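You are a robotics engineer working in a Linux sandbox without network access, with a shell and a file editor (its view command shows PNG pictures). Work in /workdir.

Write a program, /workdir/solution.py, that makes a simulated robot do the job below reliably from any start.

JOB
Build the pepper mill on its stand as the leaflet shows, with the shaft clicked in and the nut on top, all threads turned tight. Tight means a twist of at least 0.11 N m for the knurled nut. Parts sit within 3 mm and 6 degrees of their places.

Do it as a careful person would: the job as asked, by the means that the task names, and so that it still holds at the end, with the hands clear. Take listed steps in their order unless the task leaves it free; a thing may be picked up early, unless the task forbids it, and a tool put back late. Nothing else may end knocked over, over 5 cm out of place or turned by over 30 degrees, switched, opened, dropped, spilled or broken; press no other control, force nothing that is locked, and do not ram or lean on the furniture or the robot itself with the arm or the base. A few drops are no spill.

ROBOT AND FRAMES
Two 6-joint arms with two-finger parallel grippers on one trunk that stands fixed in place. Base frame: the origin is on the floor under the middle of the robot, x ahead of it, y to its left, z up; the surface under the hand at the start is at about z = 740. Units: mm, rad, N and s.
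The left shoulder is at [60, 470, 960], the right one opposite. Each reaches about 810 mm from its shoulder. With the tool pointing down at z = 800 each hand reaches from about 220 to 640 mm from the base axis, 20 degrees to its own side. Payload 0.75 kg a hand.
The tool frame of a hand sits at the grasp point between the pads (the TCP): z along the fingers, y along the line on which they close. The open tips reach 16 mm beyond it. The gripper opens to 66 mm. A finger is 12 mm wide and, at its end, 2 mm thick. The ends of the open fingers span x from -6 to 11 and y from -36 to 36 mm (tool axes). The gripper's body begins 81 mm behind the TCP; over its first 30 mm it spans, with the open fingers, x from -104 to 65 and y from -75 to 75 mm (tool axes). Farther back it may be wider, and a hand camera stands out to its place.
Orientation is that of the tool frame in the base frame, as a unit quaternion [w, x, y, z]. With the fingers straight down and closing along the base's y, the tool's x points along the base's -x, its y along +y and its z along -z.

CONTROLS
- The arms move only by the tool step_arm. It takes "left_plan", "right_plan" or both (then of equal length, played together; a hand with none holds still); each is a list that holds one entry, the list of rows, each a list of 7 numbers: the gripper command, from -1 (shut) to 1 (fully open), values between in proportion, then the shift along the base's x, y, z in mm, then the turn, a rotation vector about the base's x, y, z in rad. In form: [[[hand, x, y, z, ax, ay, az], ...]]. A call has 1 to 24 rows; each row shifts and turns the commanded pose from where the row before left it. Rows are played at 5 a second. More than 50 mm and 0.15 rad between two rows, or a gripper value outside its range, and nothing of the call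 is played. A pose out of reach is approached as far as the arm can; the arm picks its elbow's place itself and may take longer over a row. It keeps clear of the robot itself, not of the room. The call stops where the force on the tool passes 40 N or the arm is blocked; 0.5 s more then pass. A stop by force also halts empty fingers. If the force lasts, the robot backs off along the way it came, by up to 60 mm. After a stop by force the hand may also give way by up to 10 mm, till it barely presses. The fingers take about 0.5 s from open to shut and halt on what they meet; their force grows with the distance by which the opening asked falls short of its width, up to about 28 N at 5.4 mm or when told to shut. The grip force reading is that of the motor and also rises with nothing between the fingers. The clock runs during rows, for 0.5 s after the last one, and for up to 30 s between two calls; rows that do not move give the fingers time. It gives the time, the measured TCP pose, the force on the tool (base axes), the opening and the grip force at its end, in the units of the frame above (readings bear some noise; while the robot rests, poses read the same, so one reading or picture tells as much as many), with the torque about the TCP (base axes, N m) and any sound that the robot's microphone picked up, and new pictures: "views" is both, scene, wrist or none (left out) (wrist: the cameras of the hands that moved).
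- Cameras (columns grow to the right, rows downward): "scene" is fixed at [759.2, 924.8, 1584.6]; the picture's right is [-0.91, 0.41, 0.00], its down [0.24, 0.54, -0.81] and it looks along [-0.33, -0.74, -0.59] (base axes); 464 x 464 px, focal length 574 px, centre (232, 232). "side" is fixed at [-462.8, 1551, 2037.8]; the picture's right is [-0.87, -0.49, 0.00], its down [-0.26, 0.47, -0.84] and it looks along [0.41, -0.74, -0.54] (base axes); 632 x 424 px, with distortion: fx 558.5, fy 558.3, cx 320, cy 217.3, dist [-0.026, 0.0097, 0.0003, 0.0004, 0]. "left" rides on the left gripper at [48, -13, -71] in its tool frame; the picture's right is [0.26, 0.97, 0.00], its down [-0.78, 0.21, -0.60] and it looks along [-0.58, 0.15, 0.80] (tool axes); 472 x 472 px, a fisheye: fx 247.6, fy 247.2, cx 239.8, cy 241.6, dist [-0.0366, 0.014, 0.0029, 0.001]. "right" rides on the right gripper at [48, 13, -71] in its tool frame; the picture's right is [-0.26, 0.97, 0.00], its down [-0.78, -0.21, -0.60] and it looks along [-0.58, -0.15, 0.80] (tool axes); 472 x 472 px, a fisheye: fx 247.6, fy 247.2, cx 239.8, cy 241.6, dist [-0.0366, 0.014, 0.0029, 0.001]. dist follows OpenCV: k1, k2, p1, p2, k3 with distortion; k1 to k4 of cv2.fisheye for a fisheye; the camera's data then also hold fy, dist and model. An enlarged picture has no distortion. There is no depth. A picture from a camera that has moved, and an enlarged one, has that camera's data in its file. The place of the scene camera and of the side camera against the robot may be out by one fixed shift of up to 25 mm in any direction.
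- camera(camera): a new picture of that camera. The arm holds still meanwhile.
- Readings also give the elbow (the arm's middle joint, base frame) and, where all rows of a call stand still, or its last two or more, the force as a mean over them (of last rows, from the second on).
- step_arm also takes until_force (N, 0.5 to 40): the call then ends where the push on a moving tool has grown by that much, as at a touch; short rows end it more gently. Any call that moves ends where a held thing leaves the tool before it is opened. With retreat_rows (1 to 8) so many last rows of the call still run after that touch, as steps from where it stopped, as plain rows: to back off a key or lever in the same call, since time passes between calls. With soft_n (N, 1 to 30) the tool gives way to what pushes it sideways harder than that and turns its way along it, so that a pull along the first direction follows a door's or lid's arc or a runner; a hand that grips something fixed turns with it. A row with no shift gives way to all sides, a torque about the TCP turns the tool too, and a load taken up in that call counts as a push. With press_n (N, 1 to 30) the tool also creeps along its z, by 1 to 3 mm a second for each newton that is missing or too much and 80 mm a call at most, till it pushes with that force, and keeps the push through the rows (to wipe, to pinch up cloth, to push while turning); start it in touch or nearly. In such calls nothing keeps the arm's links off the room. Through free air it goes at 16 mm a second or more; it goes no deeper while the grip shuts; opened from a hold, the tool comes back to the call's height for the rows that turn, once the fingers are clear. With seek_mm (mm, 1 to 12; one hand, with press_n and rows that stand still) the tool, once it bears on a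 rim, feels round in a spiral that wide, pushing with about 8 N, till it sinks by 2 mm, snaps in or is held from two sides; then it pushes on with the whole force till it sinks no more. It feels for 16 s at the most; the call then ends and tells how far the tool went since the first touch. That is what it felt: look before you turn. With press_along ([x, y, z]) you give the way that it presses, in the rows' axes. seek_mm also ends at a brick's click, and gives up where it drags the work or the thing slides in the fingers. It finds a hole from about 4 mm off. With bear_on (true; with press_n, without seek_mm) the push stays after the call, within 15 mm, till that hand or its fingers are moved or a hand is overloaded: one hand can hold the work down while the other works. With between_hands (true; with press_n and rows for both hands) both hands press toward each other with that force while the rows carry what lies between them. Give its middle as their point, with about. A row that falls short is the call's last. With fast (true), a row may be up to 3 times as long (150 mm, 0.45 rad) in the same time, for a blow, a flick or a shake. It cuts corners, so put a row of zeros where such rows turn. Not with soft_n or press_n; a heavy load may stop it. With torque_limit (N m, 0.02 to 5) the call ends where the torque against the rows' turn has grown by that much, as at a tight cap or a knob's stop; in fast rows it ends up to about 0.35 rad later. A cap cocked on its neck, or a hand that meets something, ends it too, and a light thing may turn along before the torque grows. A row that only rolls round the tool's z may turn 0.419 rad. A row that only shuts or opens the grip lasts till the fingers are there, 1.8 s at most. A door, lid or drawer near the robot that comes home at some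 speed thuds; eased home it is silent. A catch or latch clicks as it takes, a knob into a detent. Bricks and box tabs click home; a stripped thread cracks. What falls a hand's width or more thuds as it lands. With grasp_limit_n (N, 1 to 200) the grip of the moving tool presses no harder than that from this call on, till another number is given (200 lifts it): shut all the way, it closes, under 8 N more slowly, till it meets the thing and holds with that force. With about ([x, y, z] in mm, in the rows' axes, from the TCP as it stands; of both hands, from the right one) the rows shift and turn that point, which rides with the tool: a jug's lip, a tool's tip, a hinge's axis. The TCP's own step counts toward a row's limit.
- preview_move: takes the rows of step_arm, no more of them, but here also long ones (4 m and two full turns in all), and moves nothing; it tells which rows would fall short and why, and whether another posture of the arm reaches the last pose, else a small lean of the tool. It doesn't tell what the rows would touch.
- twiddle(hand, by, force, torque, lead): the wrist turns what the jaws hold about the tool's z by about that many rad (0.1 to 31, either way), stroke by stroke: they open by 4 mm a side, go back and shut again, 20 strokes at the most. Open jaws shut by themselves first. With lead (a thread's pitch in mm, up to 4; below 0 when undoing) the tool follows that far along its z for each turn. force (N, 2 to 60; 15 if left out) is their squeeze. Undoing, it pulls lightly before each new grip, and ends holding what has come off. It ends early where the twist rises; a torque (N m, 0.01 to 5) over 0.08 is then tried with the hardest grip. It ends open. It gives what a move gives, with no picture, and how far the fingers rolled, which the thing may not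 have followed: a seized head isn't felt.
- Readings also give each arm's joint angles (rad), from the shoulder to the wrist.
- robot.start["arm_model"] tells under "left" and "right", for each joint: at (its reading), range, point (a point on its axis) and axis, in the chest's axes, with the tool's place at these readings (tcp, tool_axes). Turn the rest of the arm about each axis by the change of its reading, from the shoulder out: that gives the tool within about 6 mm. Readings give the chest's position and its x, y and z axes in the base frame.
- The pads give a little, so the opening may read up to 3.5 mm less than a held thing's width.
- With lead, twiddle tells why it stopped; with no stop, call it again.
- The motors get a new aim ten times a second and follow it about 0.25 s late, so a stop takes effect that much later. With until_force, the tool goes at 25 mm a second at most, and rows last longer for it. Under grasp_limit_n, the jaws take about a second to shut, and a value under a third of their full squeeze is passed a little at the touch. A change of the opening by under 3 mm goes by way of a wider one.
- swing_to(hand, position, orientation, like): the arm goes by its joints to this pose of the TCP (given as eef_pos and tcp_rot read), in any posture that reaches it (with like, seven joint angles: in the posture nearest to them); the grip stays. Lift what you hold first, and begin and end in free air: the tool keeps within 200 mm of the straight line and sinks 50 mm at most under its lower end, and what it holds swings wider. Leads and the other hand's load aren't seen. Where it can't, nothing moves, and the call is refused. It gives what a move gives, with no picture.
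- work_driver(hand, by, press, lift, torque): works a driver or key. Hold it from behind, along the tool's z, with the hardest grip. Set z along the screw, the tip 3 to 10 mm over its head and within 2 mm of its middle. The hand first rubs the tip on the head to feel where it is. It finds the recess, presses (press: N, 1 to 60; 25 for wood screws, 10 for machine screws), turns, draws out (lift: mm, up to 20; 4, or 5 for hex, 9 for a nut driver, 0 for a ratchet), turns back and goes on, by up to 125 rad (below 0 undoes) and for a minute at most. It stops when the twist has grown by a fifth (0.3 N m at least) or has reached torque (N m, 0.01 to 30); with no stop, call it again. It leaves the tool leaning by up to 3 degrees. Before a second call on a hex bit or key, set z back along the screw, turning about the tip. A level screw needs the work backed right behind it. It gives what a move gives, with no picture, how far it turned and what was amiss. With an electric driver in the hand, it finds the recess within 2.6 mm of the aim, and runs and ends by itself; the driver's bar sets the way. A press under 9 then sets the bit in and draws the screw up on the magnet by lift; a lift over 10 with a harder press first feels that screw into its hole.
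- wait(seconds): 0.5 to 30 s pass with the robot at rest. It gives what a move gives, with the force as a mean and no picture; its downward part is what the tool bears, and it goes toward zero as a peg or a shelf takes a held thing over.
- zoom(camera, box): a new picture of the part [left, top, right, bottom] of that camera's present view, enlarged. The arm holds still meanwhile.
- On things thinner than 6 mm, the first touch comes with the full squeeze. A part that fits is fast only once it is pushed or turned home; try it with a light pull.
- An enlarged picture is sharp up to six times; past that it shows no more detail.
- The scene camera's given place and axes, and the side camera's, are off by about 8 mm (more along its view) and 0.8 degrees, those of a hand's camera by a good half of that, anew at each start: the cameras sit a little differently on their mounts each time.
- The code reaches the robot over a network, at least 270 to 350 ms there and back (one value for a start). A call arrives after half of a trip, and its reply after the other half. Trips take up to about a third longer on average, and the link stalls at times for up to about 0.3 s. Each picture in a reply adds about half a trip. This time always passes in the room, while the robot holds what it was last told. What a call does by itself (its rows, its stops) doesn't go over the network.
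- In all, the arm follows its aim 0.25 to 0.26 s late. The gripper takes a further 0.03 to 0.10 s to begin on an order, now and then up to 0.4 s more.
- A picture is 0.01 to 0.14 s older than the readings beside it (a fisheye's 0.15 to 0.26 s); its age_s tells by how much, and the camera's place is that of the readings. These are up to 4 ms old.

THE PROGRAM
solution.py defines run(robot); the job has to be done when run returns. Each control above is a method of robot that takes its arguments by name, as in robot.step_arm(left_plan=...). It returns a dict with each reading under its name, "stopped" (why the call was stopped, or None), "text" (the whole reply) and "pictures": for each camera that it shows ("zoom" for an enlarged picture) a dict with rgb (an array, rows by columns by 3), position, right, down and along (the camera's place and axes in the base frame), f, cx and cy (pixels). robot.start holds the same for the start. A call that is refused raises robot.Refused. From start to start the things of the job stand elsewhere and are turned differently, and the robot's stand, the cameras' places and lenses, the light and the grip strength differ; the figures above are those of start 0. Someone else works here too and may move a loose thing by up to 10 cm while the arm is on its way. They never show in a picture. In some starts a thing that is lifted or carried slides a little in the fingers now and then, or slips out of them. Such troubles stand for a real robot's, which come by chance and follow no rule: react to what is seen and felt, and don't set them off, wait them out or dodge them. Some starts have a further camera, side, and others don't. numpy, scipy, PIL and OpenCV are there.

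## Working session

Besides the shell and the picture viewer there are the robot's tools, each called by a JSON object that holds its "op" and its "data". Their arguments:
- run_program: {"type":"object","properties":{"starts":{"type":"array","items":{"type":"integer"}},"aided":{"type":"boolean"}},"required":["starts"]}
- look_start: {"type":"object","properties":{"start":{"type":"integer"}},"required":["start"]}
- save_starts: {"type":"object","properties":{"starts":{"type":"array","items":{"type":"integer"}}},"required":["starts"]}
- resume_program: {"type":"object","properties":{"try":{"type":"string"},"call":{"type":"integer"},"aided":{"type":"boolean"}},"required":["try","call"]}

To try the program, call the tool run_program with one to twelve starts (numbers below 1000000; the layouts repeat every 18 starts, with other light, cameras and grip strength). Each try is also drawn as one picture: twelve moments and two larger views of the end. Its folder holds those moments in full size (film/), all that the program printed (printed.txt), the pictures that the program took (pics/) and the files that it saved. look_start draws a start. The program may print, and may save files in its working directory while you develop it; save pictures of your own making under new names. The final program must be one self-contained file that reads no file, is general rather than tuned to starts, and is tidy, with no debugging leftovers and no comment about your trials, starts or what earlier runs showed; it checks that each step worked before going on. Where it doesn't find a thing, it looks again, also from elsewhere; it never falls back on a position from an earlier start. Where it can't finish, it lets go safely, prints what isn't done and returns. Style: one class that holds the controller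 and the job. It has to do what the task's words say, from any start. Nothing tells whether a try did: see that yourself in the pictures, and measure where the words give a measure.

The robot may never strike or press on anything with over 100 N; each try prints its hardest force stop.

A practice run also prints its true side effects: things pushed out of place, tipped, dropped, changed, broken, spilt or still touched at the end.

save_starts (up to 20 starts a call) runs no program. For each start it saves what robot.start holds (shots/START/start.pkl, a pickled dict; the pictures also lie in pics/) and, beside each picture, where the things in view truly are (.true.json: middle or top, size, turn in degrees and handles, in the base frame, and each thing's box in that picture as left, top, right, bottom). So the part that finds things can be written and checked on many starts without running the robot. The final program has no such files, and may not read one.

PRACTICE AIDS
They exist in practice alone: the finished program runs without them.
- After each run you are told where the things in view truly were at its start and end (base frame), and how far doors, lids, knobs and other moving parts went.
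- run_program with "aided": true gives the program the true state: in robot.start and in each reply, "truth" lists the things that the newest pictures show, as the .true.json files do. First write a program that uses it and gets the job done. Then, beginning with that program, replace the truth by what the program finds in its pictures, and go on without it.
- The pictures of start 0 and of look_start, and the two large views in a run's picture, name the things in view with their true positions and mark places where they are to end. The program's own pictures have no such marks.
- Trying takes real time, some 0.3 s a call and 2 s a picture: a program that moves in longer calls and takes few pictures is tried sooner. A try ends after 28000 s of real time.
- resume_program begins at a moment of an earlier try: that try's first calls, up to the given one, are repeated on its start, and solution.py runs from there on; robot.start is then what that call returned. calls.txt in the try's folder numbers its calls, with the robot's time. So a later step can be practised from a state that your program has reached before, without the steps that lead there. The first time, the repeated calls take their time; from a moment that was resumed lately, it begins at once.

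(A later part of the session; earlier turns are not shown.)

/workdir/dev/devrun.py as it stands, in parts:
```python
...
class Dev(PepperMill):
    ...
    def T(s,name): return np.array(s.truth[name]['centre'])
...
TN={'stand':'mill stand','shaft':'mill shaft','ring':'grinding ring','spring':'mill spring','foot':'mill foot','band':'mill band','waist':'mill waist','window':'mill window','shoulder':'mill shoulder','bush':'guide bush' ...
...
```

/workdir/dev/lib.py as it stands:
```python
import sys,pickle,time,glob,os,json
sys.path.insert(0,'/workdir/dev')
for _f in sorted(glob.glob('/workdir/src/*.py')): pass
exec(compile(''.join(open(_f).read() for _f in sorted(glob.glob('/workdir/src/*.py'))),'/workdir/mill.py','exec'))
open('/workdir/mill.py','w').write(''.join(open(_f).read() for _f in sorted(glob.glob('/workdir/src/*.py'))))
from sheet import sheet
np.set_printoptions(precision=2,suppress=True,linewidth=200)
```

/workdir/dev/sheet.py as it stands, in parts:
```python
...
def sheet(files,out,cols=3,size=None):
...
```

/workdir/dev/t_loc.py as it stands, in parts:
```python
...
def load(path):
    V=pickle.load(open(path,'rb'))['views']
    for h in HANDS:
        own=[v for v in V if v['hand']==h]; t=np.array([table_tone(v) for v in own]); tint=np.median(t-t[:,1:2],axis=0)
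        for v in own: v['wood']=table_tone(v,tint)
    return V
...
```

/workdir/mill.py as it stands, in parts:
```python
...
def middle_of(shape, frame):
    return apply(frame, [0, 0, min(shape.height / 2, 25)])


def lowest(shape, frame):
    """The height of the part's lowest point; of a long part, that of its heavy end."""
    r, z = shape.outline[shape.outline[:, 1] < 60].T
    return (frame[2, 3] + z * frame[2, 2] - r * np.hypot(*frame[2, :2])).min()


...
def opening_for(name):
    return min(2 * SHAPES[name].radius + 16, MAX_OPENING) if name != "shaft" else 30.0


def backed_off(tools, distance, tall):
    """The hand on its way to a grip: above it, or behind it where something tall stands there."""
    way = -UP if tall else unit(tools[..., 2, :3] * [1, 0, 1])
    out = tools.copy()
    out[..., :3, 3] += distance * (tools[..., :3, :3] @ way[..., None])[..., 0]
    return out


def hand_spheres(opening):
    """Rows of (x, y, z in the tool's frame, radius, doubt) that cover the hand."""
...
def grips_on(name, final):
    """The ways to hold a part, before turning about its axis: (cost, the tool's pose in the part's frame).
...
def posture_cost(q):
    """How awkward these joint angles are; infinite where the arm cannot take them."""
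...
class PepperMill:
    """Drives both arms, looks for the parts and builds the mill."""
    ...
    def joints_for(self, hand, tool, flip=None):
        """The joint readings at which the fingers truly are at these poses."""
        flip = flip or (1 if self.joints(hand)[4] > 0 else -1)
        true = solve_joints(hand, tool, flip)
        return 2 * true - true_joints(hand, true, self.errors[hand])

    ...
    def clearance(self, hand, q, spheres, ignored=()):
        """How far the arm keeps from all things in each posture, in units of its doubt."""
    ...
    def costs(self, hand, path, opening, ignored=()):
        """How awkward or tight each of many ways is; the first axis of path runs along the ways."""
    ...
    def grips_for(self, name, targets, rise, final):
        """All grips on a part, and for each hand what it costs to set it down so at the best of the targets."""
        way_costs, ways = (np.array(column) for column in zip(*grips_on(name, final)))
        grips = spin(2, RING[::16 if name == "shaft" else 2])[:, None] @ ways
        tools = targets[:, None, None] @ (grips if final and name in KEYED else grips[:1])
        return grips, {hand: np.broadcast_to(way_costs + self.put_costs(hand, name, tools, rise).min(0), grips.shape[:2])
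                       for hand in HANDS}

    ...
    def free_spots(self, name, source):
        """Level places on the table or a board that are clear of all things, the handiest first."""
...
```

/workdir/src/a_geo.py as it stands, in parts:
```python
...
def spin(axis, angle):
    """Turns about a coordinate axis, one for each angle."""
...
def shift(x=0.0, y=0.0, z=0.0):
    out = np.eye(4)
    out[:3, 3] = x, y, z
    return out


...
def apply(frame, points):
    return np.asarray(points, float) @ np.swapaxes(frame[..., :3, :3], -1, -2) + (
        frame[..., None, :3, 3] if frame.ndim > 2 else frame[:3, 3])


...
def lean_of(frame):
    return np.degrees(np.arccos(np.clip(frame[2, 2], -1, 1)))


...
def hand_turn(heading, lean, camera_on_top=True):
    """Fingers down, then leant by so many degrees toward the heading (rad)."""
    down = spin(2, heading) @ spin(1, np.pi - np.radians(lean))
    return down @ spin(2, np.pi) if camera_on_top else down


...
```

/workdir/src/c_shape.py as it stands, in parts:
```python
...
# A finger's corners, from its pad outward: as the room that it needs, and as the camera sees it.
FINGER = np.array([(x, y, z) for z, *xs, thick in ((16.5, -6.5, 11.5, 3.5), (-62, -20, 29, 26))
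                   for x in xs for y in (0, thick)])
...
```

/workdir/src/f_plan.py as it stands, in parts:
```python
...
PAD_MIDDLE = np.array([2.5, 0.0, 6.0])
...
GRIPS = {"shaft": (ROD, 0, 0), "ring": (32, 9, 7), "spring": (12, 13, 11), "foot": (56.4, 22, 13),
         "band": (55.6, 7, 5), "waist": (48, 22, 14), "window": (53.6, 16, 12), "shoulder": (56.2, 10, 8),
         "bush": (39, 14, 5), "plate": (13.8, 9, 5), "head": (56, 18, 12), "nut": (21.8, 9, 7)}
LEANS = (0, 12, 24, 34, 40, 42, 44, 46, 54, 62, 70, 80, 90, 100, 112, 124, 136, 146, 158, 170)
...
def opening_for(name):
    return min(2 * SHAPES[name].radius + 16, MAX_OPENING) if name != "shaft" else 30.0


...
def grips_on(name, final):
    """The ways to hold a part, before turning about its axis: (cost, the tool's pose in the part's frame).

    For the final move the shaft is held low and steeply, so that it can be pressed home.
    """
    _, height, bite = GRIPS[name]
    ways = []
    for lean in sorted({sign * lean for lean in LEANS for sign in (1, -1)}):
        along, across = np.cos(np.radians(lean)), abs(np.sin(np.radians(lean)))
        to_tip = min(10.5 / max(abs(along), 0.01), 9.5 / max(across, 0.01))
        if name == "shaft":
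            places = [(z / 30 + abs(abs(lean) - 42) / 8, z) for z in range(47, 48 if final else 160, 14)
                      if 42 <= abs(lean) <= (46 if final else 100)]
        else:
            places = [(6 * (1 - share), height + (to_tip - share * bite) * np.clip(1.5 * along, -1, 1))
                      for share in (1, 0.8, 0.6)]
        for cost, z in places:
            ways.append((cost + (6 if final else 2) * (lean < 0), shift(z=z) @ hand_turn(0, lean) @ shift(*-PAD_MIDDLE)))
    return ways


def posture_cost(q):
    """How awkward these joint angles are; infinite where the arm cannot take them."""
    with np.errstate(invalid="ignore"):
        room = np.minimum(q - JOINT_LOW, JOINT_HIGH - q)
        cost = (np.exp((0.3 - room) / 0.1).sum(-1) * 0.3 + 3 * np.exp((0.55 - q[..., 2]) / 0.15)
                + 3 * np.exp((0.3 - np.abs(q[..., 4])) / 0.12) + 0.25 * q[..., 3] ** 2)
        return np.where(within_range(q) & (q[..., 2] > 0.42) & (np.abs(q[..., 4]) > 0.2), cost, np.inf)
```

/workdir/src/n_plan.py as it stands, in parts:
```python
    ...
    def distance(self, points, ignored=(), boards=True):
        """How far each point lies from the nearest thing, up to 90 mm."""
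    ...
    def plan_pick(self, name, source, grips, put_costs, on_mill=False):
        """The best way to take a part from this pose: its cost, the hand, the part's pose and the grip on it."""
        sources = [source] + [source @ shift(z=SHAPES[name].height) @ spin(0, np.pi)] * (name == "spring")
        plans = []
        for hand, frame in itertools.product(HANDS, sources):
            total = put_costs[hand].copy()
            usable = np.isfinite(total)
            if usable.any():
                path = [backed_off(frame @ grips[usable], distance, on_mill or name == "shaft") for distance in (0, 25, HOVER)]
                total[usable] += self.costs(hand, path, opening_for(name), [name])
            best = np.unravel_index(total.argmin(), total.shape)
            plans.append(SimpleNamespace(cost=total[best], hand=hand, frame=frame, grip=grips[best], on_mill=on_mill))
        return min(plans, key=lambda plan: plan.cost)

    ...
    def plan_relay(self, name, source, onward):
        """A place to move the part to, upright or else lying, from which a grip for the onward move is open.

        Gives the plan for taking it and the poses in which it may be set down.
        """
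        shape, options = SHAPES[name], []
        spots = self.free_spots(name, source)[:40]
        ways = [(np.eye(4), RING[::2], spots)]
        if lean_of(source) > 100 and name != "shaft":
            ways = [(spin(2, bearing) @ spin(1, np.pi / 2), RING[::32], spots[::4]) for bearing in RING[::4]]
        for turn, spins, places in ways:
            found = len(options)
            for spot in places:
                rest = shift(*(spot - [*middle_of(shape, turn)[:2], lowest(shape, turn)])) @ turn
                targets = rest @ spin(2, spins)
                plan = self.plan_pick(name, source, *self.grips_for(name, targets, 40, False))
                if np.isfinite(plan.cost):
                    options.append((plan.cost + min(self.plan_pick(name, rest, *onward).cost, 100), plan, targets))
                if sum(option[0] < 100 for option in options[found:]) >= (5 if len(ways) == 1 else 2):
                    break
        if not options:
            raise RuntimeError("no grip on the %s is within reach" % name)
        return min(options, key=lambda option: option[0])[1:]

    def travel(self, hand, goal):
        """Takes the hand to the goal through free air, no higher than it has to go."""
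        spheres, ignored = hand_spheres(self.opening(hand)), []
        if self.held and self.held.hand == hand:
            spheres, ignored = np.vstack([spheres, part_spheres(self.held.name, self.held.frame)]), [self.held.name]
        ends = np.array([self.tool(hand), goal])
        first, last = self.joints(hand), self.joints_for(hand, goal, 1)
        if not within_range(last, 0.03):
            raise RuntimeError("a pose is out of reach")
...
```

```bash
        score, frame = refit(shape, [before], views, near(before, (3, 3, 2), np.array([0.0005, 0.0005, 0.01])), 6, 3)
        self.seen("sight", shape, frame, views, score, gap(before, frame))  # dev
        if score < least:
            raise Trouble("the %s is not where it was" % base)
        for name in ["stand"] + self.built:
            self.places[name] = frame @ inverse(before) @ self.places[name]
        self.see_held()

    def over(self, seat):
        """How high the held part is above this pose."""
        return self.held_pose()[2, 3] - seat[2, 3]

    def stir(self, goal, radius, twist):
        """Leads the part round the goal on a spiral that widens and closes again."""
        share = np.linspace(0, 1, 23)
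        spiral = revolved(radius * np.minimum(1.6 * np.sin(np.pi * share), 1), 0, 5 * np.pi * share)
        poses = [shift(*spot) @ goal @ spin(2, twist * np.sin(2 * np.pi * k)) for spot, k in zip(spiral, share)]
        self.follow(self.held.hand, self.tool_for(np.array(poses)), False)

    def lower(self, seat, height, stride, below=0.0):
        """Lowers the part to this height over its seat, aiming so far below; where it catches, works it round."""
        goal = shift(z=height - below) @ seat
        self.line(self.held.hand, self.tool_for(goal), stride, False)
        self.report("lower %.0f" % height, seat)  # dev
        for radius in (1.5, 3, 4.5):
            self.check_grip()
            if self.over(seat) < height + (3 if below == 0 else 1.5):
                return True
            self.stir(goal, radius, 0.08 * (self.held.name in KEYED))
            self.report("stirred", seat)  # dev
        return self.over(seat) < height + 3

    def press(self, seat):
        """Pushes the held part down on its seat, harder each time, till the shaft has clicked in."""
        for depth in (5, 10, 15):
            if not self.clicked:
                self.line(self.held.hand, self.tool_for(shift(z=-depth) @ seat), 2, False)
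                self.report("press", seat)  # dev
        return self.clicked

    def bring_home(self, seat):
        """Takes a part that is on the shaft, or the shaft that is over the stand, down to its seat."""
        name = self.held.name
        if name == "shaft":
            return self.lower(seat, 3.5, 2) and self.press(seat)
        if name in BORES:
            done = self.lower(seat, 10, 8) and self.lower(seat, 0, 2, 4)
        else:
            self.lower(seat, 20, 10)
            self.hold_at(shift(z=17) @ seat, 0.8)
            done = self.lower(seat, 8, 2) and self.lower(seat, 0, 2, 4)
        if done and name != "spring":
            self.press(seat)
        return done

    def thread(self):
        """Brings the held part to its place; where it catches, lifts it and takes aim anew."""
        hand, name = self.held.hand, self.held.name
        rise = self.rise(name)
        for _ in range(3):
            way = self.best_target(self.seats(name), rise + 10)
            self.sight(shift(z=rise + (20 if name == "shaft" else 10)) @ self.seats(name)[way])
            seat = self.seats(name)[self.best_target(self.seats(name), rise + 10) if name in KEYED else way]
            self.line(hand, self.tool_for(shift(z=rise + 8) @ seat), 8)
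            self.hold_at(shift(z=rise + 3) @ seat, 0.6 if name in BORES or name == "shaft" else 1.5)
            self.report("above", seat)  # dev
            if name == "nut":
                return seat
            stages = [rise - BORES[name] - depth for depth in (7, 22)] if name in BORES else []
            if all(self.lower(seat, height, 2) for height in stages if height > 0) and self.bring_home(seat):
                return seat
            self.line(hand, self.tool_for(shift(z=rise + 10) @ seat), 6, False)
            self.check_grip()
        raise Trouble("the %s does not go home" % name)

    def check_seat(self, name):
        """Measures a part that was left on the mill. Gives whether it sits right."""
        shape, seat = SHAPES[name], self.seats(name)[0]
        seat = max(self.seats(name), key=lambda frame: np.trace(frame.T @ self.places[name]))
        views = self.close_views(middle_of(shape, seat), shape.radius + 14, self.last_hand)
        for view in views:
            view["blockers"] = [(SHAPES[other], self.places[other]) for other in self.built[1:][-2:]]
        score, frame = refit(shape, tipped(shape, seat, (8,)) + [shift(z=5) @ seat, shift(z=13) @ seat], views,
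                             near(seat, 6, 0.15 if name != "spring" else 0.03), 5, 3, 0.002)
        self.seen("seat", name, frame, views, score, gap(seat, frame))  # dev
        if score < 0.4 * GOOD_SCORES[name][1]:
            self.note(name, shift(y=-60 * SIDE[self.last_hand], z=TABLE - seat[2, 3]) @ seat)
            return False
        self.places[name] = frame
        return frame[2, 3] - seat[2, 3] < 3 and lean_of(frame) < (10 if name in ("spring", "ring") else 4.5)

EOF
cat > src/q_job.py <<'EOF'
    # -------------------------------------------------------------- the job

    def recover(self):
        """After a step has gone wrong: sets down what is still held and gets the fingers clear."""
        if self.held is None:
            return
        hand, name, frame = self.held.hand, self.held.name, self.held_pose()
        if not self.gripping() or self.on_mill(frame) or frame[2, 3] < TABLE + 22:
            self.let_go()
            if not self.on_mill(frame):
                self.note(name, shift(z=TABLE - lowest(SHAPES[name], frame)) @ frame)
            return
        for spot in self.free_spots(name, frame):
            targets = shift(*spot) @ spin(2, RING[::2])
            if np.isfinite(self.put_costs(hand, name, self.tool_for(targets), 40).min()):
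                self.set_down(targets)
                return

    def build_in(self, name):
        """Puts one part in its place and checks that it sits there."""
        problem = None
        for _ in range(8):
            try:
                self.recover()
                if name in self.places and self.on_mill(self.places[name]):
                    grips = self.grips_for(name, self.seats(name), 20, True)
                    self.grasp(name, self.plan_pick(name, self.places[name], *grips, True))
                    seat = self.seats(name)[self.best_target(self.seats(name), 20)]
                    self.bring_home(seat)
                else:
                    self.fetch(name)
                    self.checkpoint("held_" + name)  # dev
                    seat = self.thread()
                self.last_hand = self.held.hand
                self.let_go()
                if self.clicked if name == "shaft" else self.check_seat(name):
                    self.built.append(name)
                    self.places[name] = seat
                    self.checkpoint("put_" + name)  # dev
                    return
            except Trouble as trouble:
                problem = trouble
                self.say("TROUBLE", trouble)  # dev
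        raise Trouble("the %s is not in its place (%s)" % (name, problem or "it does not sit right"))

    def prepare(self):
        """Finds the stand and makes sure of the parts that were seen only faintly."""
        self.survey()
        self.checkpoint("ready")  # dev
        self.find("stand")
        for name in SEATS:
            sighting = share_out(self.sightings).get(name)
            if sighting is None or sighting.score < 0.8:
                self.find(name)
EOF
python3 - <<'EOF'
def sub(path, old, new):
    s=open(path).read(); assert old in s,(path,old); open(path,'w').write(s.replace(old,new,1))
sub('src/d_parts.py','# The shaft as it blocks','HOLE = solid([0, 0, 11, 0, 11, 22, 0, 22], [square(15.2, 22)], (0, 1, 2), True)\n# The shaft as it blocks')
sub('src/d_parts.py','TIP = solid','# The parts that fit the shaft closely, and how far over their base the bore begins.\nBORES = {"spring": 0, "bush": 0, "plate": 0, "head": 12}\nTIP = solid')
open('src/d_parts.py','a').write('''
SEARCH_ORDER = ("ring", "bush", "plate", "shoulder", "head", "waist", "band", "foot", "stand", "shaft", "window",
                "nut", "spring")
# The score of a sighting that was measured from near by.
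MEASURED = 2.0


''')
sub('src/m_ctl.py','        self.clicked = False\n','        self.last_hand = "left"\n        self.clicked = False\n')
EOF
sed -i 's/raise Trouble/raise RuntimeError/; s/except Trouble/except RuntimeError/' src/*.py
cat > dev/devrun.py <<'EOF'
from lib import *
import traceback
def light(v): return {k:x for k,x in v.items() if isinstance(k,str) and k not in('slopes','maps','free')}
class Dev(PepperMill):
    def __init__(s,robot,ck=None):
        s.nview=0; s.truth={t['name']:t for t in robot.start.get('truth',[])}; s.out=open('log.txt','w',buffering=1); s.vf=open('views.pkl','wb'); s.t0=time.time(); s.n=0
        if ck: s.robot=robot; s.reading=robot.start; s.restore(ck)
        else: super().__init__(robot)
    def say(s,*a): print('[%d %.0fs]'%(s.n,s.reading['time_s']),*a,file=s.out)
    def call(s,control,**kw):
        try: r=super().call(control,**kw); s.n+=1
        except RuntimeError as e: s.n+=1; s.say('REFUSED',control,e,np.round(kw.get('position',0)),np.round(kw.get('like',0),2),s.joints('left'),s.joints('right')); raise
        for t in r.get('truth',[]) or []: s.truth[t['name']]=t
        if r.get('stopped'): s.say('STOPPED',control,r['stopped'])
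        if 'left_eef_pos' in r:
            extra=[l for l in r['text'].split('\n') if not l.startswith(('left_','right_','time_s','chest','left joints','right joints'))]
            if extra: s.say(control,extra)
        return r
    def store(s,v,**kw):
        pickle.dump(dict(light(v),truth=dict(s.truth),n=s.n,**kw),s.vf); s.vf.flush(); s.nview+=1; return s.nview-1
    def look_down(s,*a):
        v=super().look_down(*a); s.store(v); return v
    def calibrate(s):
        V=super().calibrate()
        for v in V: s.store(v)
        return V
    def seen(s,tag,name,frame,views,score,extra):
        ids=[s.store(v,fit=[(name,frame)],tag=tag) for v in views]
        if np.ndim(extra): extra=(extra*[1,1,1,57.3,57.3,57.3]).round(1)
        else: extra='%.2f'%extra
        s.say(tag,s.err(name,frame) if isinstance(name,str) else '','score %.2f'%score,extra,views[0]['hand'],'v',ids)
    def dump(s):
        import resource
        s.say('real %.0f cpu %.0f mem %.0f'%(time.time()-s.t0,time.process_time(),resource.getrusage(resource.RUSAGE_SELF).ru_maxrss/1024))
    def state(s):
        return {k:v for k,v in s.__dict__.items() if k not in('robot','out','vf','nview','t0','reading')}
    def checkpoint(s,name):
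        pickle.dump(s.state(),open(name+'.ck','wb')); s.say('CHECKPOINT',name,'real %.0f cpu %.0f'%(time.time()-s.t0,time.process_time()))
        if name=='ready': s.say([(n,round(g.score,2),(np.linalg.norm((apply(g.frame,[0,0,SHAPES[n].height/2])-s.T(TN[n]))[:2]).round() if TN[n] in s.truth else '')) for n,g in share_out(s.sightings).items()])
        if name==getattr(s,'stop_at',None): raise KeyboardInterrupt
    def restore(s,path):
        s.__dict__.update(pickle.load(open(path,'rb')))
    def T(s,name): return np.array(s.truth[name]['centre'])
    def where(s,h,tag='',goal=None):
        t=s.tool(h); r=s.reading
        s.say(tag,h,t[:3,3].round(1),'' if goal is None else (gap(goal,t)*[1,1,1,57.3,57.3,57.3]).round(1),'F',r[h+'_force'],'M',r[h+'_torque'],'o',r[h+'_opening'],r[h+'_grip_force'])
    def report(s,tag,seat):
        n=s.held.name; h=s.held.hand; t=s.truth.get(TN[n]); tr=''
        if t: tr='true %s tilt %s yaw %s'%(np.array(t['centre'])-[0,0,SHAPES[n].height/2]-(np.array(s.truth['mill stand']['centre'])+[0,0,1+(0 if n=='shaft' else SEATS[n])]),t['tilt'],t['yaw'])
        s.say(tag,n,(gap(seat,s.held_pose())*[1,1,1,57.3,57.3,57.3]).round(1),'F',s.reading[h+'_force'],'o',s.reading[h+'_opening'],tr)
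    def err(s,n,F=None):
        F=s.places[n] if F is None else F; t=s.truth.get(TN[n])
        if not t: return '%s at %s lean %.1f'%(n,F[:3,3].round(1),lean_of(F))
        return '%s e%s lean %.1f/%s'%(n,(apply(F,[0,0,SHAPES[n].height/2])-t['centre']).round(1),lean_of(F),t['tilt'])+(' yaw %.1f'%np.degrees(wrap(yaw_of(F)-np.radians(t['yaw']),np.pi/2)) if n in('shaft','plate','stand') and t['tilt']<45 else '')
    def guarded(s,f):
        try: f()
        except KeyboardInterrupt: pass
        except Exception: s.say(traceback.format_exc())
        finally: s.dump()
TN={'stand':'mill stand','shaft':'mill shaft','ring':'grinding ring','spring':'mill spring','foot':'mill foot','band':'mill band','waist':'mill waist','window':'mill window','shoulder':'mill shoulder','bush':'guide bush','plate':'drive plate','head':'mill head','nut':'knurled nut'}
def loadviews(run):
    V=[]
    with open(f'/workdir/runs/{run}/views.pkl','rb') as f:
        try:
            while 1: V.append(pickle.load(f))
        except (EOFError,pickle.UnpicklingError): return V
EOF
python3 - <<'EOF'
s=open('/workdir/dev/fits.py').read()
s=s.replace("V=pickle.load(open(f'runs/{sys.argv[1]}/log.pkl','rb'))['views']","from devrun import loadviews\nV=loadviews(sys.argv[1])").replace("v.get('n','')","v.get('tag','')")
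open('/workdir/dev/fits.py','w').write(s)
EOF
cat > dev/t_relay.py <<'EOF'
from devrun import *
# offline planning test from old checkpoints
class R: pass
for st in sys.argv[1:]:
    S=pickle.load(open(f'runs/013_start{st}/ready.ck','rb')); d=PepperMill.__new__(PepperMill); d.__dict__.update(S); d.table_level=TABLE; d.built=[]; d.held=None
    T=S['truth']
    for n in d.places:
        if n not in('shaft','stand'): d.places[n]=shift(*middle_of(SHAPES[n],d.places[n])[:2],TABLE+2)@(shift(z=SHAPES[n].height)@spin(0,np.pi) if T[TN[n]]['tilt']>150 else np.eye(4))
    for n in SEATS:
        t=time.process_time(); on=d.grips_for(n,d.seats(n),d.rise(n)+10,True); t1=time.process_time(); p=d.plan_pick(n,d.places[n],*on); t2=time.process_time()
        o='%s %s %.1f %s lean %.0f %.1f+%.1fs'%(st,n,p.cost,p.hand,180-lean_of(p.grip),t1-t,t2-t1)
        if not np.isfinite(p.cost):
            try:
                p,tg=d.plan_relay(n,d.places[n],on); o+=' RELAY %.1f %s lean %.0f -> %s then %.1f (%d spots) %.0fs'%(p.cost,p.hand,180-lean_of(p.grip),tg[0][:3,2:].T.round(1).tolist(),d.plan_pick(n,tg[0],*on).cost,len(d.free_spots(n,d.places[n])),time.process_time()-t2)
            except RuntimeError as e: o+=' '+str(e)
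        if 'RELAY' in o or 'no grip' in o or p.cost>9 or st=='0': print(o,flush=True)
        d.places[n]=d.seats(n)[0]; d.built.append(n)
EOF
python3 dev/t_relay.py 0 5 7 8
```

```text
0 shaft 3.6 right lean 42 0.0+0.0s
0 ring 5.5 right lean 42 0.2+0.1s
0 spring 6.2 right lean 42 0.2+0.1s
0 foot inf left lean 170 0.3+0.0s RELAY 3.4 left lean 24 -> [[0.0, 0.0, 1.0], [410.0, -56.0, 740.0]] then 3.9 (285 spots) 3s
0 band 7.8 right lean 42 0.3+0.0s
0 waist 6.9 right lean 46 0.3+0.1s
0 window inf left lean 170 0.4+0.0s RELAY 3.7 left lean 40 -> [[0.0, 0.0, 1.0], [410.0, -56.0, 740.0]] then 4.4 (319 spots) 4s
0 shoulder inf left lean 170 0.4+0.0s RELAY 8.6 left lean 42 -> [[0.0, 0.0, 1.0], [410.0, -56.0, 740.0]] then 4.8 (322 spots) 4s
0 bush 3.8 right lean 24 0.3+0.3s
0 plate inf left lean 170 1.4+0.1s no grip on the plate is within reach
0 head 1.9 right lean 42 0.5+0.1s
0 nut 4.2 right lean 42 0.4+0.2s
5 shaft inf left lean 46 0.0+0.0s no grip on the shaft is within reach
5 ring inf left lean 170 0.1+0.0s no grip on the ring is within reach
5 spring inf left lean 170 0.1+0.0s no grip on the spring is within reach
5 window inf left lean 170 0.2+0.1s no grip on the window is within reach
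5 nut inf left lean 170 0.3+0.0s no grip on the nut is within reach
7 shaft inf left lean 46 0.0+0.0s no grip on the shaft is within reach
7 band inf left lean 170 0.4+0.1s no grip on the band is within reach
7 shoulder inf left lean 170 0.7+0.1s no grip on the shoulder is within reach
7 plate inf left lean 170 2.3+0.1s no grip on the plate is within reach
8 ring 9.6 right lean 44 0.3+0.0s
8 window 14.0 left lean 42 0.6+0.1s
8 shoulder inf left lean 170 0.7+0.1s no grip on the shoulder is within reach
8 plate inf left lean 170 3.1+0.1s no grip on the plate is within reach
8 nut inf left lean 170 0.7+0.0s no grip on the nut is within reach
```

```bash
cd /workdir; python3 - <<'EOF'
s=open('dev/t_relay.py').read()
s=s.replace("shift(*middle_of(SHAPES[n],d.places[n])[:2],TABLE+2)@","shift(*middle_of(SHAPES[n],d.places[n])[:2],T[TN[n]]['centre'][2]-SHAPES[n].height/2+(4 if 5<T[TN[n]]['tilt']<100 else 0))@")
s=s.replace("    for n in SEATS:","    print(d.places['shaft'].round(2),T['mill shaft'])\n    for n in SEATS:")
open('dev/t_relay.py','w').write(s)
EOF
python3 dev/t_relay.py 5 7 8
```

```text
[[   0.33    0.94    0.11  480.96]
 [   0.23    0.03   -0.97 -432.77]
 [  -0.92    0.35   -0.21  769.35]
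 [   0.      0.      0.      1.  ]] {'name': 'mill shaft', 'centre': [483.0, -544.0, 755.0], 'size': [52.0, 52.0, 220.0], 'yaw': -179.0, 'tilt': 96, 'foot_top_z': [709.0, 802.0]}
5 shaft inf left lean 46 0.0+0.0s no grip on the shaft is within reach
[[   0.28    0.12   -0.95  379.84]
 [   0.07   -0.99   -0.1  -125.26]
 [  -0.96   -0.03   -0.29  768.26]
 [   0.      0.      0.      1.  ]] {'name': 'mill shaft', 'centre': [271.0, -139.0, 735.0], 'size': [52.0, 52.0, 220.0], 'yaw': -83.0, 'tilt': 108, 'foot_top_z': [674.0, 795.0]}
7 shaft inf left lean 46 0.0+0.0s no grip on the shaft is within reach
[[   1.      0.08    0.    390.96]
 [  -0.08    1.     -0.   -559.68]
 [  -0.      0.      1.    750.3 ]
 [   0.      0.      0.      1.  ]] {'name': 'mill shaft', 'centre': [387.0, -558.0, 860.0], 'size': [52.0, 52.0, 220.0], 'yaw': -6.0, 'tilt': 0, 'foot_top_z': [750.0, 970.0]}
8 ring 10.3 right lean 42 0.2+0.0s
8 nut inf left lean 170 0.8+0.0s no grip on the nut is within reach
```

```bash
cd /workdir; cat > dev/t_relay2.py <<'EOF'
from devrun import *
for st,n in(('5','shaft'),('7','shaft'),('8','nut')):
    S=pickle.load(open(f'runs/013_start{st}/ready.ck','rb')); d=PepperMill.__new__(PepperMill); d.__dict__.update(S); d.table_level=TABLE; d.built=[]; d.held=None
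    T=S['truth']
    for k in d.places:
        if k not in('shaft','stand'): d.places[k]=shift(*middle_of(SHAPES[k],d.places[k])[:2],T[TN[k]]['centre'][2]-SHAPES[k].height/2+(4 if 5<T[TN[k]]['tilt']<100 else 0))@(shift(z=SHAPES[k].height)@spin(0,np.pi) if T[TN[k]]['tilt']>150 else np.eye(4))
    src=d.places[n]; sp=d.free_spots(n,src); print(st,len(sp),sp[:3])
    turn=np.eye(4) if n=='shaft' else spin(2,RING[16])@spin(1,np.pi/2); shape=SHAPES[n]
    rest = shift(*(sp[0] - [*middle_of(shape, turn)[:2], lowest(shape, turn)])) @ turn
    G,C=d.grips_for(n,rest@spin(2,RING[::2] if n=='shaft' else RING[::32]),40,False)
    for h in HANDS:
        pc=d.costs(h,[backed_off(src@G.reshape(-1,4,4),x,n=='shaft') for x in(0,25,70)],opening_for(n),[n]).reshape(G.shape[:2])
        f=lambda m:[(int(round(180-lean_of(g)))*(1 if g[2,0]>0 else -1),int(apply(g,PAD_MIDDLE)[2])) for g in G[0][m]]
        print(h,'put',f(np.isfinite(C[h][0]))); print(h,'pick',f(np.isfinite(pc.min(0))))
EOF
python3 dev/t_relay2.py
```

```text
5 230 [array([410.,  -8., 740.]), array([386.,  -8., 740.]), array([410.,  16., 740.])]
left put [(-100, 103), (-100, 117), (-100, 131), (-100, 145), (-100, 159), (-90, 75), (-90, 89), (-90, 103), (-90, 117), (-90, 131), (-90, 145), (-90, 159), (-80, 61), (-80, 75), (-80, 89), (-80, 103), (-80, 117), (-80, 131), (-80, 145), (-80, 159), (-70, 47), (-70, 61), (-70, 75), (-70, 89), (-70, 103), (-70, 117), (-70, 131), (-70, 145), (-70, 159), (-62, 47), (-62, 61), (-62, 75), (-62, 89), (-62, 103), (-62, 117), (-62, 131), (-62, 145), (-62, 159), (-54, 47), (-54, 61), (-54, 75), (-54, 89), (-54, 103), (-54, 117), (-54, 131), (-54, 145), (-54, 159), (-46, 47), (-46, 61), (-46, 75), (-46, 89), (-46, 103), (-46, 117), (-46, 131), (-46, 145), (-46, 159), (-44, 47), (-44, 61), (-44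, 75), (-44, 89), (-44, 103), (-44, 117), (-44, 131), (-44, 145), (-44, 159), (-42, 47), (-42, 60), (-42, 75), (-42, 89), (-42, 103), (-42, 117), (-42, 131), (-42, 145), (-42, 159), (42, 47), (42, 61), (42, 75), (42, 89), (42, 103), (42, 117), (42, 131), (42, 145), (42, 159), (44, 47), (44, 61), (44, 75), (44, 89), (44, 103), (44, 117), (44, 131), (44, 145), (44, 159), (46, 47), (46, 61), (46, 75), (46, 89), (46, 103), (46, 117), (46, 131), (46, 145), (46, 159), (54, 47), (54, 61), (54, 75), (54, 89), (54, 103), (54, 117), (54, 131), (54, 145), (54, 159), (62, 61), (62, 75), (62, 89), (62, 103), (62, 117), (62, 131), (62, 145), (62, 159), (70, 75), (70, 89), (70, 103), (70, 117), (70, 131), (70, 145), (70, 159), (80, 103), (80, 117), (80, 131), (80, 145), (80, 159), (90, 117), (90, 131), (90, 145), (90, 159), (100, 145), (100, 159)]
left pick []
right put [(-100, 103), (-100, 117), (-100, 131), (-100, 145), (-100, 159), (-90, 75), (-90, 89), (-90, 103), (-90, 117), (-90, 131), (-90, 145), (-90, 159), (-80, 61), (-80, 75), (-80, 89), (-80, 103), (-80, 117), (-80, 131), (-80, 145), (-80, 159), (-70, 47), (-70, 61), (-70, 75), (-70, 89), (-70, 103), (-70, 117), (-70, 131), (-70, 145), (-70, 159), (-62, 47), (-62, 61), (-62, 75), (-62, 89), (-62, 103), (-62, 117), (-62, 131), (-62, 145), (-62, 159), (-54, 47), (-54, 61), (-54, 75), (-54, 89), (-54, 103), (-54, 117), (-54, 131), (-54, 145), (-54, 159), (-46, 47), (-46, 61), (-46, 75), (-46, 89), (-46, 103), (-46, 117), (-46, 131), (-46, 145), (-46, 159), (-44, 47), (-44, 61), (-44, 75), (-44, 89), (-44, 103), (-44, 117), (-44, 131), (-44, 145), (-44, 159), (-42, 47), (-42, 60), (-42, 75), (-42, 89), (-42, 103), (-42, 117), (-42, 131), (-42, 145), (-42, 159), (42, 47), (42, 61), (42, 75), (42, 89), (42, 103), (42, 117), (42, 131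), (42, 145), (42, 159), (44, 47), (44, 61), (44, 75), (44, 89), (44, 103), (44, 117), (44, 131), (44, 145), (44, 159), (46, 47), (46, 61), (46, 75), (46, 89), (46, 103), (46, 117), (46, 131), (46, 145), (46, 159), (54, 47), (54, 61), (54, 75), (54, 89), (54, 103), (54, 117), (54, 131), (54, 145), (54, 159), (62, 61), (62, 75), (62, 89), (62, 103), (62, 117), (62, 131), (62, 145), (62, 159), (70, 75), (70, 89), (70, 103), (70, 117), (70, 131), (70, 145), (70, 159), (80, 103), (80, 117), (80, 131), (80, 145), (80, 159), (90, 131), (90, 145), (90, 159), (100, 159)]
right pick [(-100, 47), (-90, 47), (-80, 47), (80, 47), (90, 47), (100, 47)]
7 161 [array([ 362., -176.,  740.]), array([554.,  -8., 740.]), array([ 530., -104.,  750.])]
left put [(-100, 131), (-100, 145), (-100, 159), (-90, 89), (-90, 103), (-90, 117), (-90, 131), (-90, 145), (-90, 159), (-80, 75), (-80, 89), (-80, 103), (-80, 117), (-80, 131), (-80, 145), (-80, 159), (-70, 47), (-70, 61), (-70, 75), (-70, 89), (-70, 103), (-70, 117), (-70, 131), (-70, 145), (-70, 159), (-62, 47), (-62, 61), (-62, 75), (-62, 89), (-62, 103), (-62, 117), (-62, 131), (-62, 145), (-62, 159), (-54, 47), (-54, 61), (-54, 75), (-54, 89), (-54, 103), (-54, 117), (-54, 131), (-54, 145), (-54, 159), (-46, 47), (-46, 61), (-46, 75), (-46, 89), (-46, 103), (-46, 117), (-46, 131), (-46, 145), (-46, 159), (-44, 47), (-44, 61), (-44, 75), (-44, 89), (-44, 103), (-44, 117), (-44, 131), (-44, 145), (-44, 159), (-42, 47), (-42, 60), (-42, 75), (-42, 89), (-42, 103), (-42, 117), (-42, 131), (-42, 145), (-42, 159), (42, 47), (42, 61), (42, 75), (42, 89), (42, 103), (42, 117), (42, 131), (42, 145), (42, 159), (44, 47), (44, 61), (44, 75), (44, 89), (44, 103), (44, 117), (44, 131), (44, 145), (44, 159), (46, 47), (46, 61), (46, 75), (46, 89), (46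, 103), (46, 117), (46, 131), (46, 145), (46, 159), (54, 47), (54, 61), (54, 75), (54, 89), (54, 103), (54, 117), (54, 131), (54, 145), (54, 159), (62, 61), (62, 75), (62, 89), (62, 103), (62, 117), (62, 131), (62, 145), (62, 159), (70, 75), (70, 89), (70, 103), (70, 117), (70, 131), (70, 145), (70, 159), (80, 103), (80, 117), (80, 131), (80, 145), (80, 159), (90, 131), (90, 145), (90, 159), (100, 159)]
left pick []
right put [(-100, 103), (-100, 117), (-100, 131), (-100, 145), (-100, 159), (-90, 89), (-90, 103), (-90, 117), (-90, 131), (-90, 145), (-90, 159), (-80, 61), (-80, 75), (-80, 89), (-80, 103), (-80, 117), (-80, 131), (-80, 145), (-80, 159), (-70, 47), (-70, 61), (-70, 75), (-70, 89), (-70, 103), (-70, 117), (-70, 131), (-70, 145), (-70, 159), (-62, 47), (-62, 61), (-62, 75), (-62, 89), (-62, 103), (-62, 117), (-62, 131), (-62, 145), (-62, 159), (-54, 47), (-54, 61), (-54, 75), (-54, 89), (-54, 103), (-54, 117), (-54, 131), (-54, 145), (-54, 159), (-46, 47), (-46, 61), (-46, 75), (-46, 89), (-46, 103), (-46, 117), (-46, 131), (-46, 145), (-46, 159), (-44, 47), (-44, 61), (-44, 75), (-44, 89), (-44, 103), (-44, 117), (-44, 131), (-44, 145), (-44, 159), (-42, 47), (-42, 60), (-42, 75), (-42, 89), (-42, 103), (-42, 117), (-42, 131), (-42, 145), (-42, 159), (42, 47), (42, 61), (42, 75), (42, 89), (42, 103), (42, 117), (42, 131), (42, 145), (42, 159), (44, 47), (44, 61), (44, 75), (44, 89), (44, 103), (44, 117), (44, 131), (44, 145), (44, 159), (46, 47), (46, 61), (46, 75), (46, 89), (46, 103), (46, 117), (46, 131), (46, 145), (46, 159), (54, 47), (54, 61), (54, 75), (54, 89), (54, 103), (54, 117), (54, 131), (54, 145), (54, 159), (62, 61), (62, 75), (62, 89), (62, 103), (62, 117), (62, 131), (62, 145), (62, 159), (70, 75), (70, 89), (70, 103), (70, 117), (70, 131),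 (70, 145), (70, 159), (80, 103), (80, 117), (80, 131), (80, 145), (80, 159), (90, 117), (90, 131), (90, 145), (90, 159), (100, 145), (100, 159)]
right pick [(-100, 47), (-90, 47), (80, 47), (90, 47), (100, 47)]
8 393 [array([ 506., -104.,  740.]), array([ 506., -176.,  740.]), array([ 530., -128.,  740.])]
left put []
left pick []
right put []
right pick [(-170, 5), (-170, 3), (-170, 2), (-158, 3), (-158, 1), (-146, 3), (-146, 1), (-146, 0), (-136, 2), (-136, 0), (-136, 0), (124, 4), (124, 2), (136, 2), (136, 0), (136, 0), (146, 3), (146, 1), (146, 0), (158, 3), (158, 1), (170, 5), (170, 3), (170, 2)]
```

```bash
cd /workdir; python3 - <<'EOF'
def sub(path, old, new):
    s=open(path).read(); assert old in s,(path,old); open(path,'w').write(s.replace(old,new,1))
s=open('src/f_plan.py').read()
a=s.index('    _, height, bite = GRIPS[name]'); b=s.index('def posture_cost')
s=s[:a]+'''    _, height, bite = GRIPS[name]
    ways = []
    for lean in sorted({sign * lean for lean in LEANS for sign in (1, -1)}):
        along, across = np.cos(np.radians(lean)), max(abs(np.sin(np.radians(lean))), 0.01)
        # Rows of: cost, a height on the part's axis, and how far the tips reach past that point.
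        if name == "shaft":
            places = [(z / 30 + abs(abs(lean) - 42) / 16 + 0.5 * (10.5 - depth), z, depth)
                      for z in range(47, 48 if final else 132, 14) for depth in (10.5, 6)[:2 - final]
                      if 42 <= abs(lean) <= (46 if final else 100)]
        else:
            to_tip = min(10.5 / max(abs(along), 0.01), 9.5 / across)
            places = [(6 * (1 - share), height + (to_tip - share * bite) * np.clip(1.5 * along, -1, 1), 10.5)
                      for share in (1, 0.8, 0.6)]
            depth = (SHAPES[name].radius - 1.4 - 7.5 * abs(along)) / across
            if across > 0.6 and depth < 10.5:
                places += [(6 - depth / 2, height, depth)] + [(7 - depth / 2, height, depth - 2.5)] * int(depth > 5)
        for cost, z, depth in places:
            ways.append((cost + (6 if final else 2) * (lean < 0),
                         shift(z=z) @ hand_turn(0, lean) @ shift(-PAD_MIDDLE[0], 0, depth - FINGER[0, 2])))
    return ways


'''+s[b:]
s=s.replace('if name != "shaft" else 30.0','if name != "shaft" else 24.0')
open('src/f_plan.py','w').write(s)
sub('src/c_shape.py','(16.5, -6.5, 11.5, 3.5)','(16.5, -4.5, 10, 3.5)')
sub('src/n_plan.py','''        sources = [source] +''','''        if name == "shaft" and lean_of(source) > 60:
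            source = source @ spin(2, np.arctan2(source[2, 1], source[2, 0]))
        sources = [source] +''')
sub('src/o_pick.py','''            if np.isfinite(plan.cost):
                self.pick''','''            if np.isfinite(plan.cost) and (name != "shaft" or lean_of(plan.frame) < 60):
                self.pick''')
s=open('dev/t_relay.py').read()
s=s.replace("    print(d.places['shaft'].round(2),T['mill shaft'])\n","    if T['mill spring']['tilt']>80: d.places['spring']=shift(*T['mill spring']['centre'])@spin(2,np.radians(float(os.environ.get('A',0))))@spin(1,np.pi/2)@shift(z=-11)\n")
s=s.replace(" or st=='0'"," or (st,n)==('11','spring')")
open('dev/t_relay.py','w').write(s)
EOF
python3 dev/t_relay.py 5 7 8 11; A=60 python3 dev/t_relay.py 11;  A=120 python3 dev/t_relay.py 11
```

```text
5 shaft inf left lean 46 0.0+0.0s RELAY 11.0 right lean 80 -> [[0.0, 0.0, 1.0], [410.0, 16.0, 740.0]] then 4.8 (230 spots) 7s
7 shaft inf left lean 46 0.0+0.0s no grip on the shaft is within reach
8 ring 9.2 right lean 44 0.3+0.1s
8 nut inf left lean 170 1.1+0.0s RELAY 11.3 right lean 136 -> [[0.0, 1.0, 0.0], [482.0, -65.0, 750.8]] then 12.2 (576 spots) 6s
11 spring inf left lean 170 0.4+0.1s no grip on the spring is within reach
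11 spring inf left lean 170 0.5+0.1s no grip on the spring is within reach
11 spring inf left lean 170 0.5+0.1s no grip on the spring is within reach
```

```bash
cd /workdir; cat > dev/t_relay2.py <<'EOF'
from devrun import *
for st,n in(('7','shaft'),('11','spring')):
    S=pickle.load(open(f'runs/013_start{st}/ready.ck','rb')); d=PepperMill.__new__(PepperMill); d.__dict__.update(S); d.table_level=TABLE; d.built=[]; d.held=None
    T=S['truth']; print(T[TN[n]])
    for k in d.places:
        if k not in('shaft','stand'): d.places[k]=shift(*middle_of(SHAPES[k],d.places[k])[:2],T[TN[k]]['centre'][2]-SHAPES[k].height/2+(4 if 5<T[TN[k]]['tilt']<100 else 0))
    src=d.places[n] if n=='shaft' else shift(*T['mill spring']['centre'])@spin(2,1)@spin(1,np.pi/2)@shift(z=-11)
    if n=='shaft': src=src@spin(2,np.arctan2(src[2,1],src[2,0]))
    wc,W=map(np.array,zip(*grips_on(n,False))); G=spin(2,RING[::16])[:,None]@W
    h='right'; tools=(src@G).reshape(-1,4,4); q=d.joints_for(h,tools,1); ok=np.isfinite(posture_cost(q))
    cl=np.full(len(q),-99.); cl[ok]=d.clearance(h,q[ok],hand_spheres(opening_for(n)),[n])
    for i in np.argsort(-cl)[:14]:
        g=G.reshape(-1,4,4)[i]; P=apply(tools[i],hand_spheres(opening_for(n))[:,:3])
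        print(int(round(180-lean_of(g)))*(1 if W[i%len(W)][2,0]>0 else -1),apply(g,PAD_MIDDLE).round(1),'cl %.1f'%cl[i],'lowest %.1f'%P[:,2].min(),'post %.1f'%posture_cost(q[i]))
    print([ (k,F[:3,3].round()) for k,F in d.places.items() if np.linalg.norm((F-src)[:2,3])<130])
EOF
python3 dev/t_relay2.py
```

```text
{'name': 'mill shaft', 'centre': [271.0, -139.0, 735.0], 'size': [52.0, 52.0, 220.0], 'yaw': -83.0, 'tilt': 108, 'foot_top_z': [674.0, 795.0]}
100 [ 4.4 -0.  46.2] cl 7.9 lowest 747.9 post 0.1
90 [ 4.5 -0.  47. ] cl 6.8 lowest 746.8 post 0.4
-100 [ 4.4  0.  46.2] cl 6.2 lowest 747.9 post 0.1
80 [ 4.4 -0.  47.8] cl 6.0 lowest 746.0 post 0.8
100 [ 4.4 -0.  60.2] cl 3.8 lowest 743.8 post 0.2
-100 [ 0.  0. 47.] cl 3.5 lowest 743.5 post 0.2
100 [ 0.  0. 47.] cl 3.4 lowest 743.4 post 0.1
-100 [ 4.4  0.  60.2] cl 3.3 lowest 743.9 post 0.2
90 [ 4.5 -0.  61. ] cl 2.8 lowest 742.8 post 0.5
90 [ 0.  0. 47.] cl 2.5 lowest 742.5 post 0.5
70 [ 4.2 -0.  48.5] cl 2.3 lowest 745.4 post 0.8
80 [ 0. -0. 47.] cl 2.0 lowest 742.0 post 0.9
80 [ 4.4 -0.  61.8] cl 1.9 lowest 741.9 post 0.9
70 [ 0. -0. 47.] cl 1.8 lowest 741.8 post 0.9
[('shaft', array([ 380., -125.,  768.])), ('ring', array([360., -66., 740.]))]
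{'name': 'mill spring', 'centre': [570.0, -394.0, 746.0], 'size': [12.0, 12.0, 22.0], 'yaw': 98.0, 'tilt': 90, 'foot_top_z': [740.0, 752.0]}
-90 [-6.  0. 13.] cl -3.2 lowest 741.5 post 0.2
90 [-6.  0. 13.] cl -3.2 lowest 741.5 post 0.2
-70 [-7.9  0.  15.9] cl -3.3 lowest 741.7 post 1.6
70 [-7.9  0.  15.9] cl -3.4 lowest 741.5 post 1.3
80 [-7.1  0.  14.3] cl -3.4 lowest 741.5 post 0.4
100 [-7.1  0.  11.7] cl -3.5 lowest 741.6 post 0.1
-80 [-7.1  0.  14.3] cl -3.5 lowest 741.6 post 0.4
-112 [-8.   0.   9.7] cl -3.6 lowest 741.5 post 0.2
-100 [-7.1  0.  11.7] cl -3.6 lowest 741.5 post 0.1
136 [-8.2  0.   4.5] cl -3.9 lowest 741.9 post 0.5
112 [-8.   0.   9.7] cl -3.9 lowest 741.7 post 0.2
-124 [-8.4  0.   7.3] cl -4.1 lowest 741.5 post 0.4
-136 [-8.2  0.   4.5] cl -4.3 lowest 741.5 post 0.5
124 [-8.4  0.   7.3] cl -4.4 lowest 741.8 post 0.4
[('spring', array([ 574., -400.,  739.]))]
```

```bash
cd /workdir; python3 - <<'EOF'
s=open('src/n_plan.py').read()
a=s.index('        shape, options = SHAPES[name], []'); b=s.index('    def travel')
s=s[:a]+'''        shape, spots = SHAPES[name], self.free_spots(name, source)[:40]
        flat = spin(1, np.radians(96.5 if name == "shaft" else 90))
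        upright = [(np.eye(4), RING[::2], spots, 5)] * int(lean_of(source) < 140)
        lying = [(spin(2, bearing) @ flat, RING[::32], spots[::4], 2) for bearing in RING[::4]]
        for attitudes in (upright, lying):
            options = []
            for turn, spins, places, wanted in attitudes:
                for spot in places:
                    rest = shift(*(spot - [*middle_of(shape, turn)[:2], lowest(shape, turn)])) @ turn
                    if self.distance(apply(rest, [0, 0, shape.height]) + 30 * UP, [name]) < 15:
                        continue
                    plan = self.plan_pick(name, source, *self.grips_for(name, rest @ spin(2, spins), 40, False))
                    if np.isfinite(plan.cost):
                        cost = self.plan_pick(name, rest, *onward).cost
                        options.append((plan.cost + min(cost, 100), plan, rest @ spin(2, RING[::2])))
                        wanted -= np.isfinite(cost)
                    if wanted == 0:
                        break
            if options:
                return min(options, key=lambda option: option[0])[1:]
            if name == "shaft":
                onward = self.grips_for(name, shift(*spots[0]) @ spin(2, RING[::2]), 40, False)
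        raise RuntimeError("no grip on the %s is within reach" % name)

'''+s[b:]
open('src/n_plan.py','w').write(s)
EOF
python3 dev/t_relay.py 7; cat > /tmp/x.py <<'EOF'
import sys; sys.path.insert(0,'/workdir/dev')
from devrun import *
V=pickle.load(open('runs/014_start11/log.pkl','rb'))['views']
ims=[v['rgb'] for v in V if 'fit' in v and v['fit'][0]=='spring']
print(len(ims)); sheet(ims,'v/a.png',2,400)
EOF
rm -f v/a.png; python3 /tmp/x.py
```

```text
7 shaft inf left lean 46 0.0+0.0s RELAY 7.8 right lean 100 -> [[0.4, -0.9, -0.1], [352.5, -153.1, 767.4]] then 4.9 (161 spots) 33s
2
```

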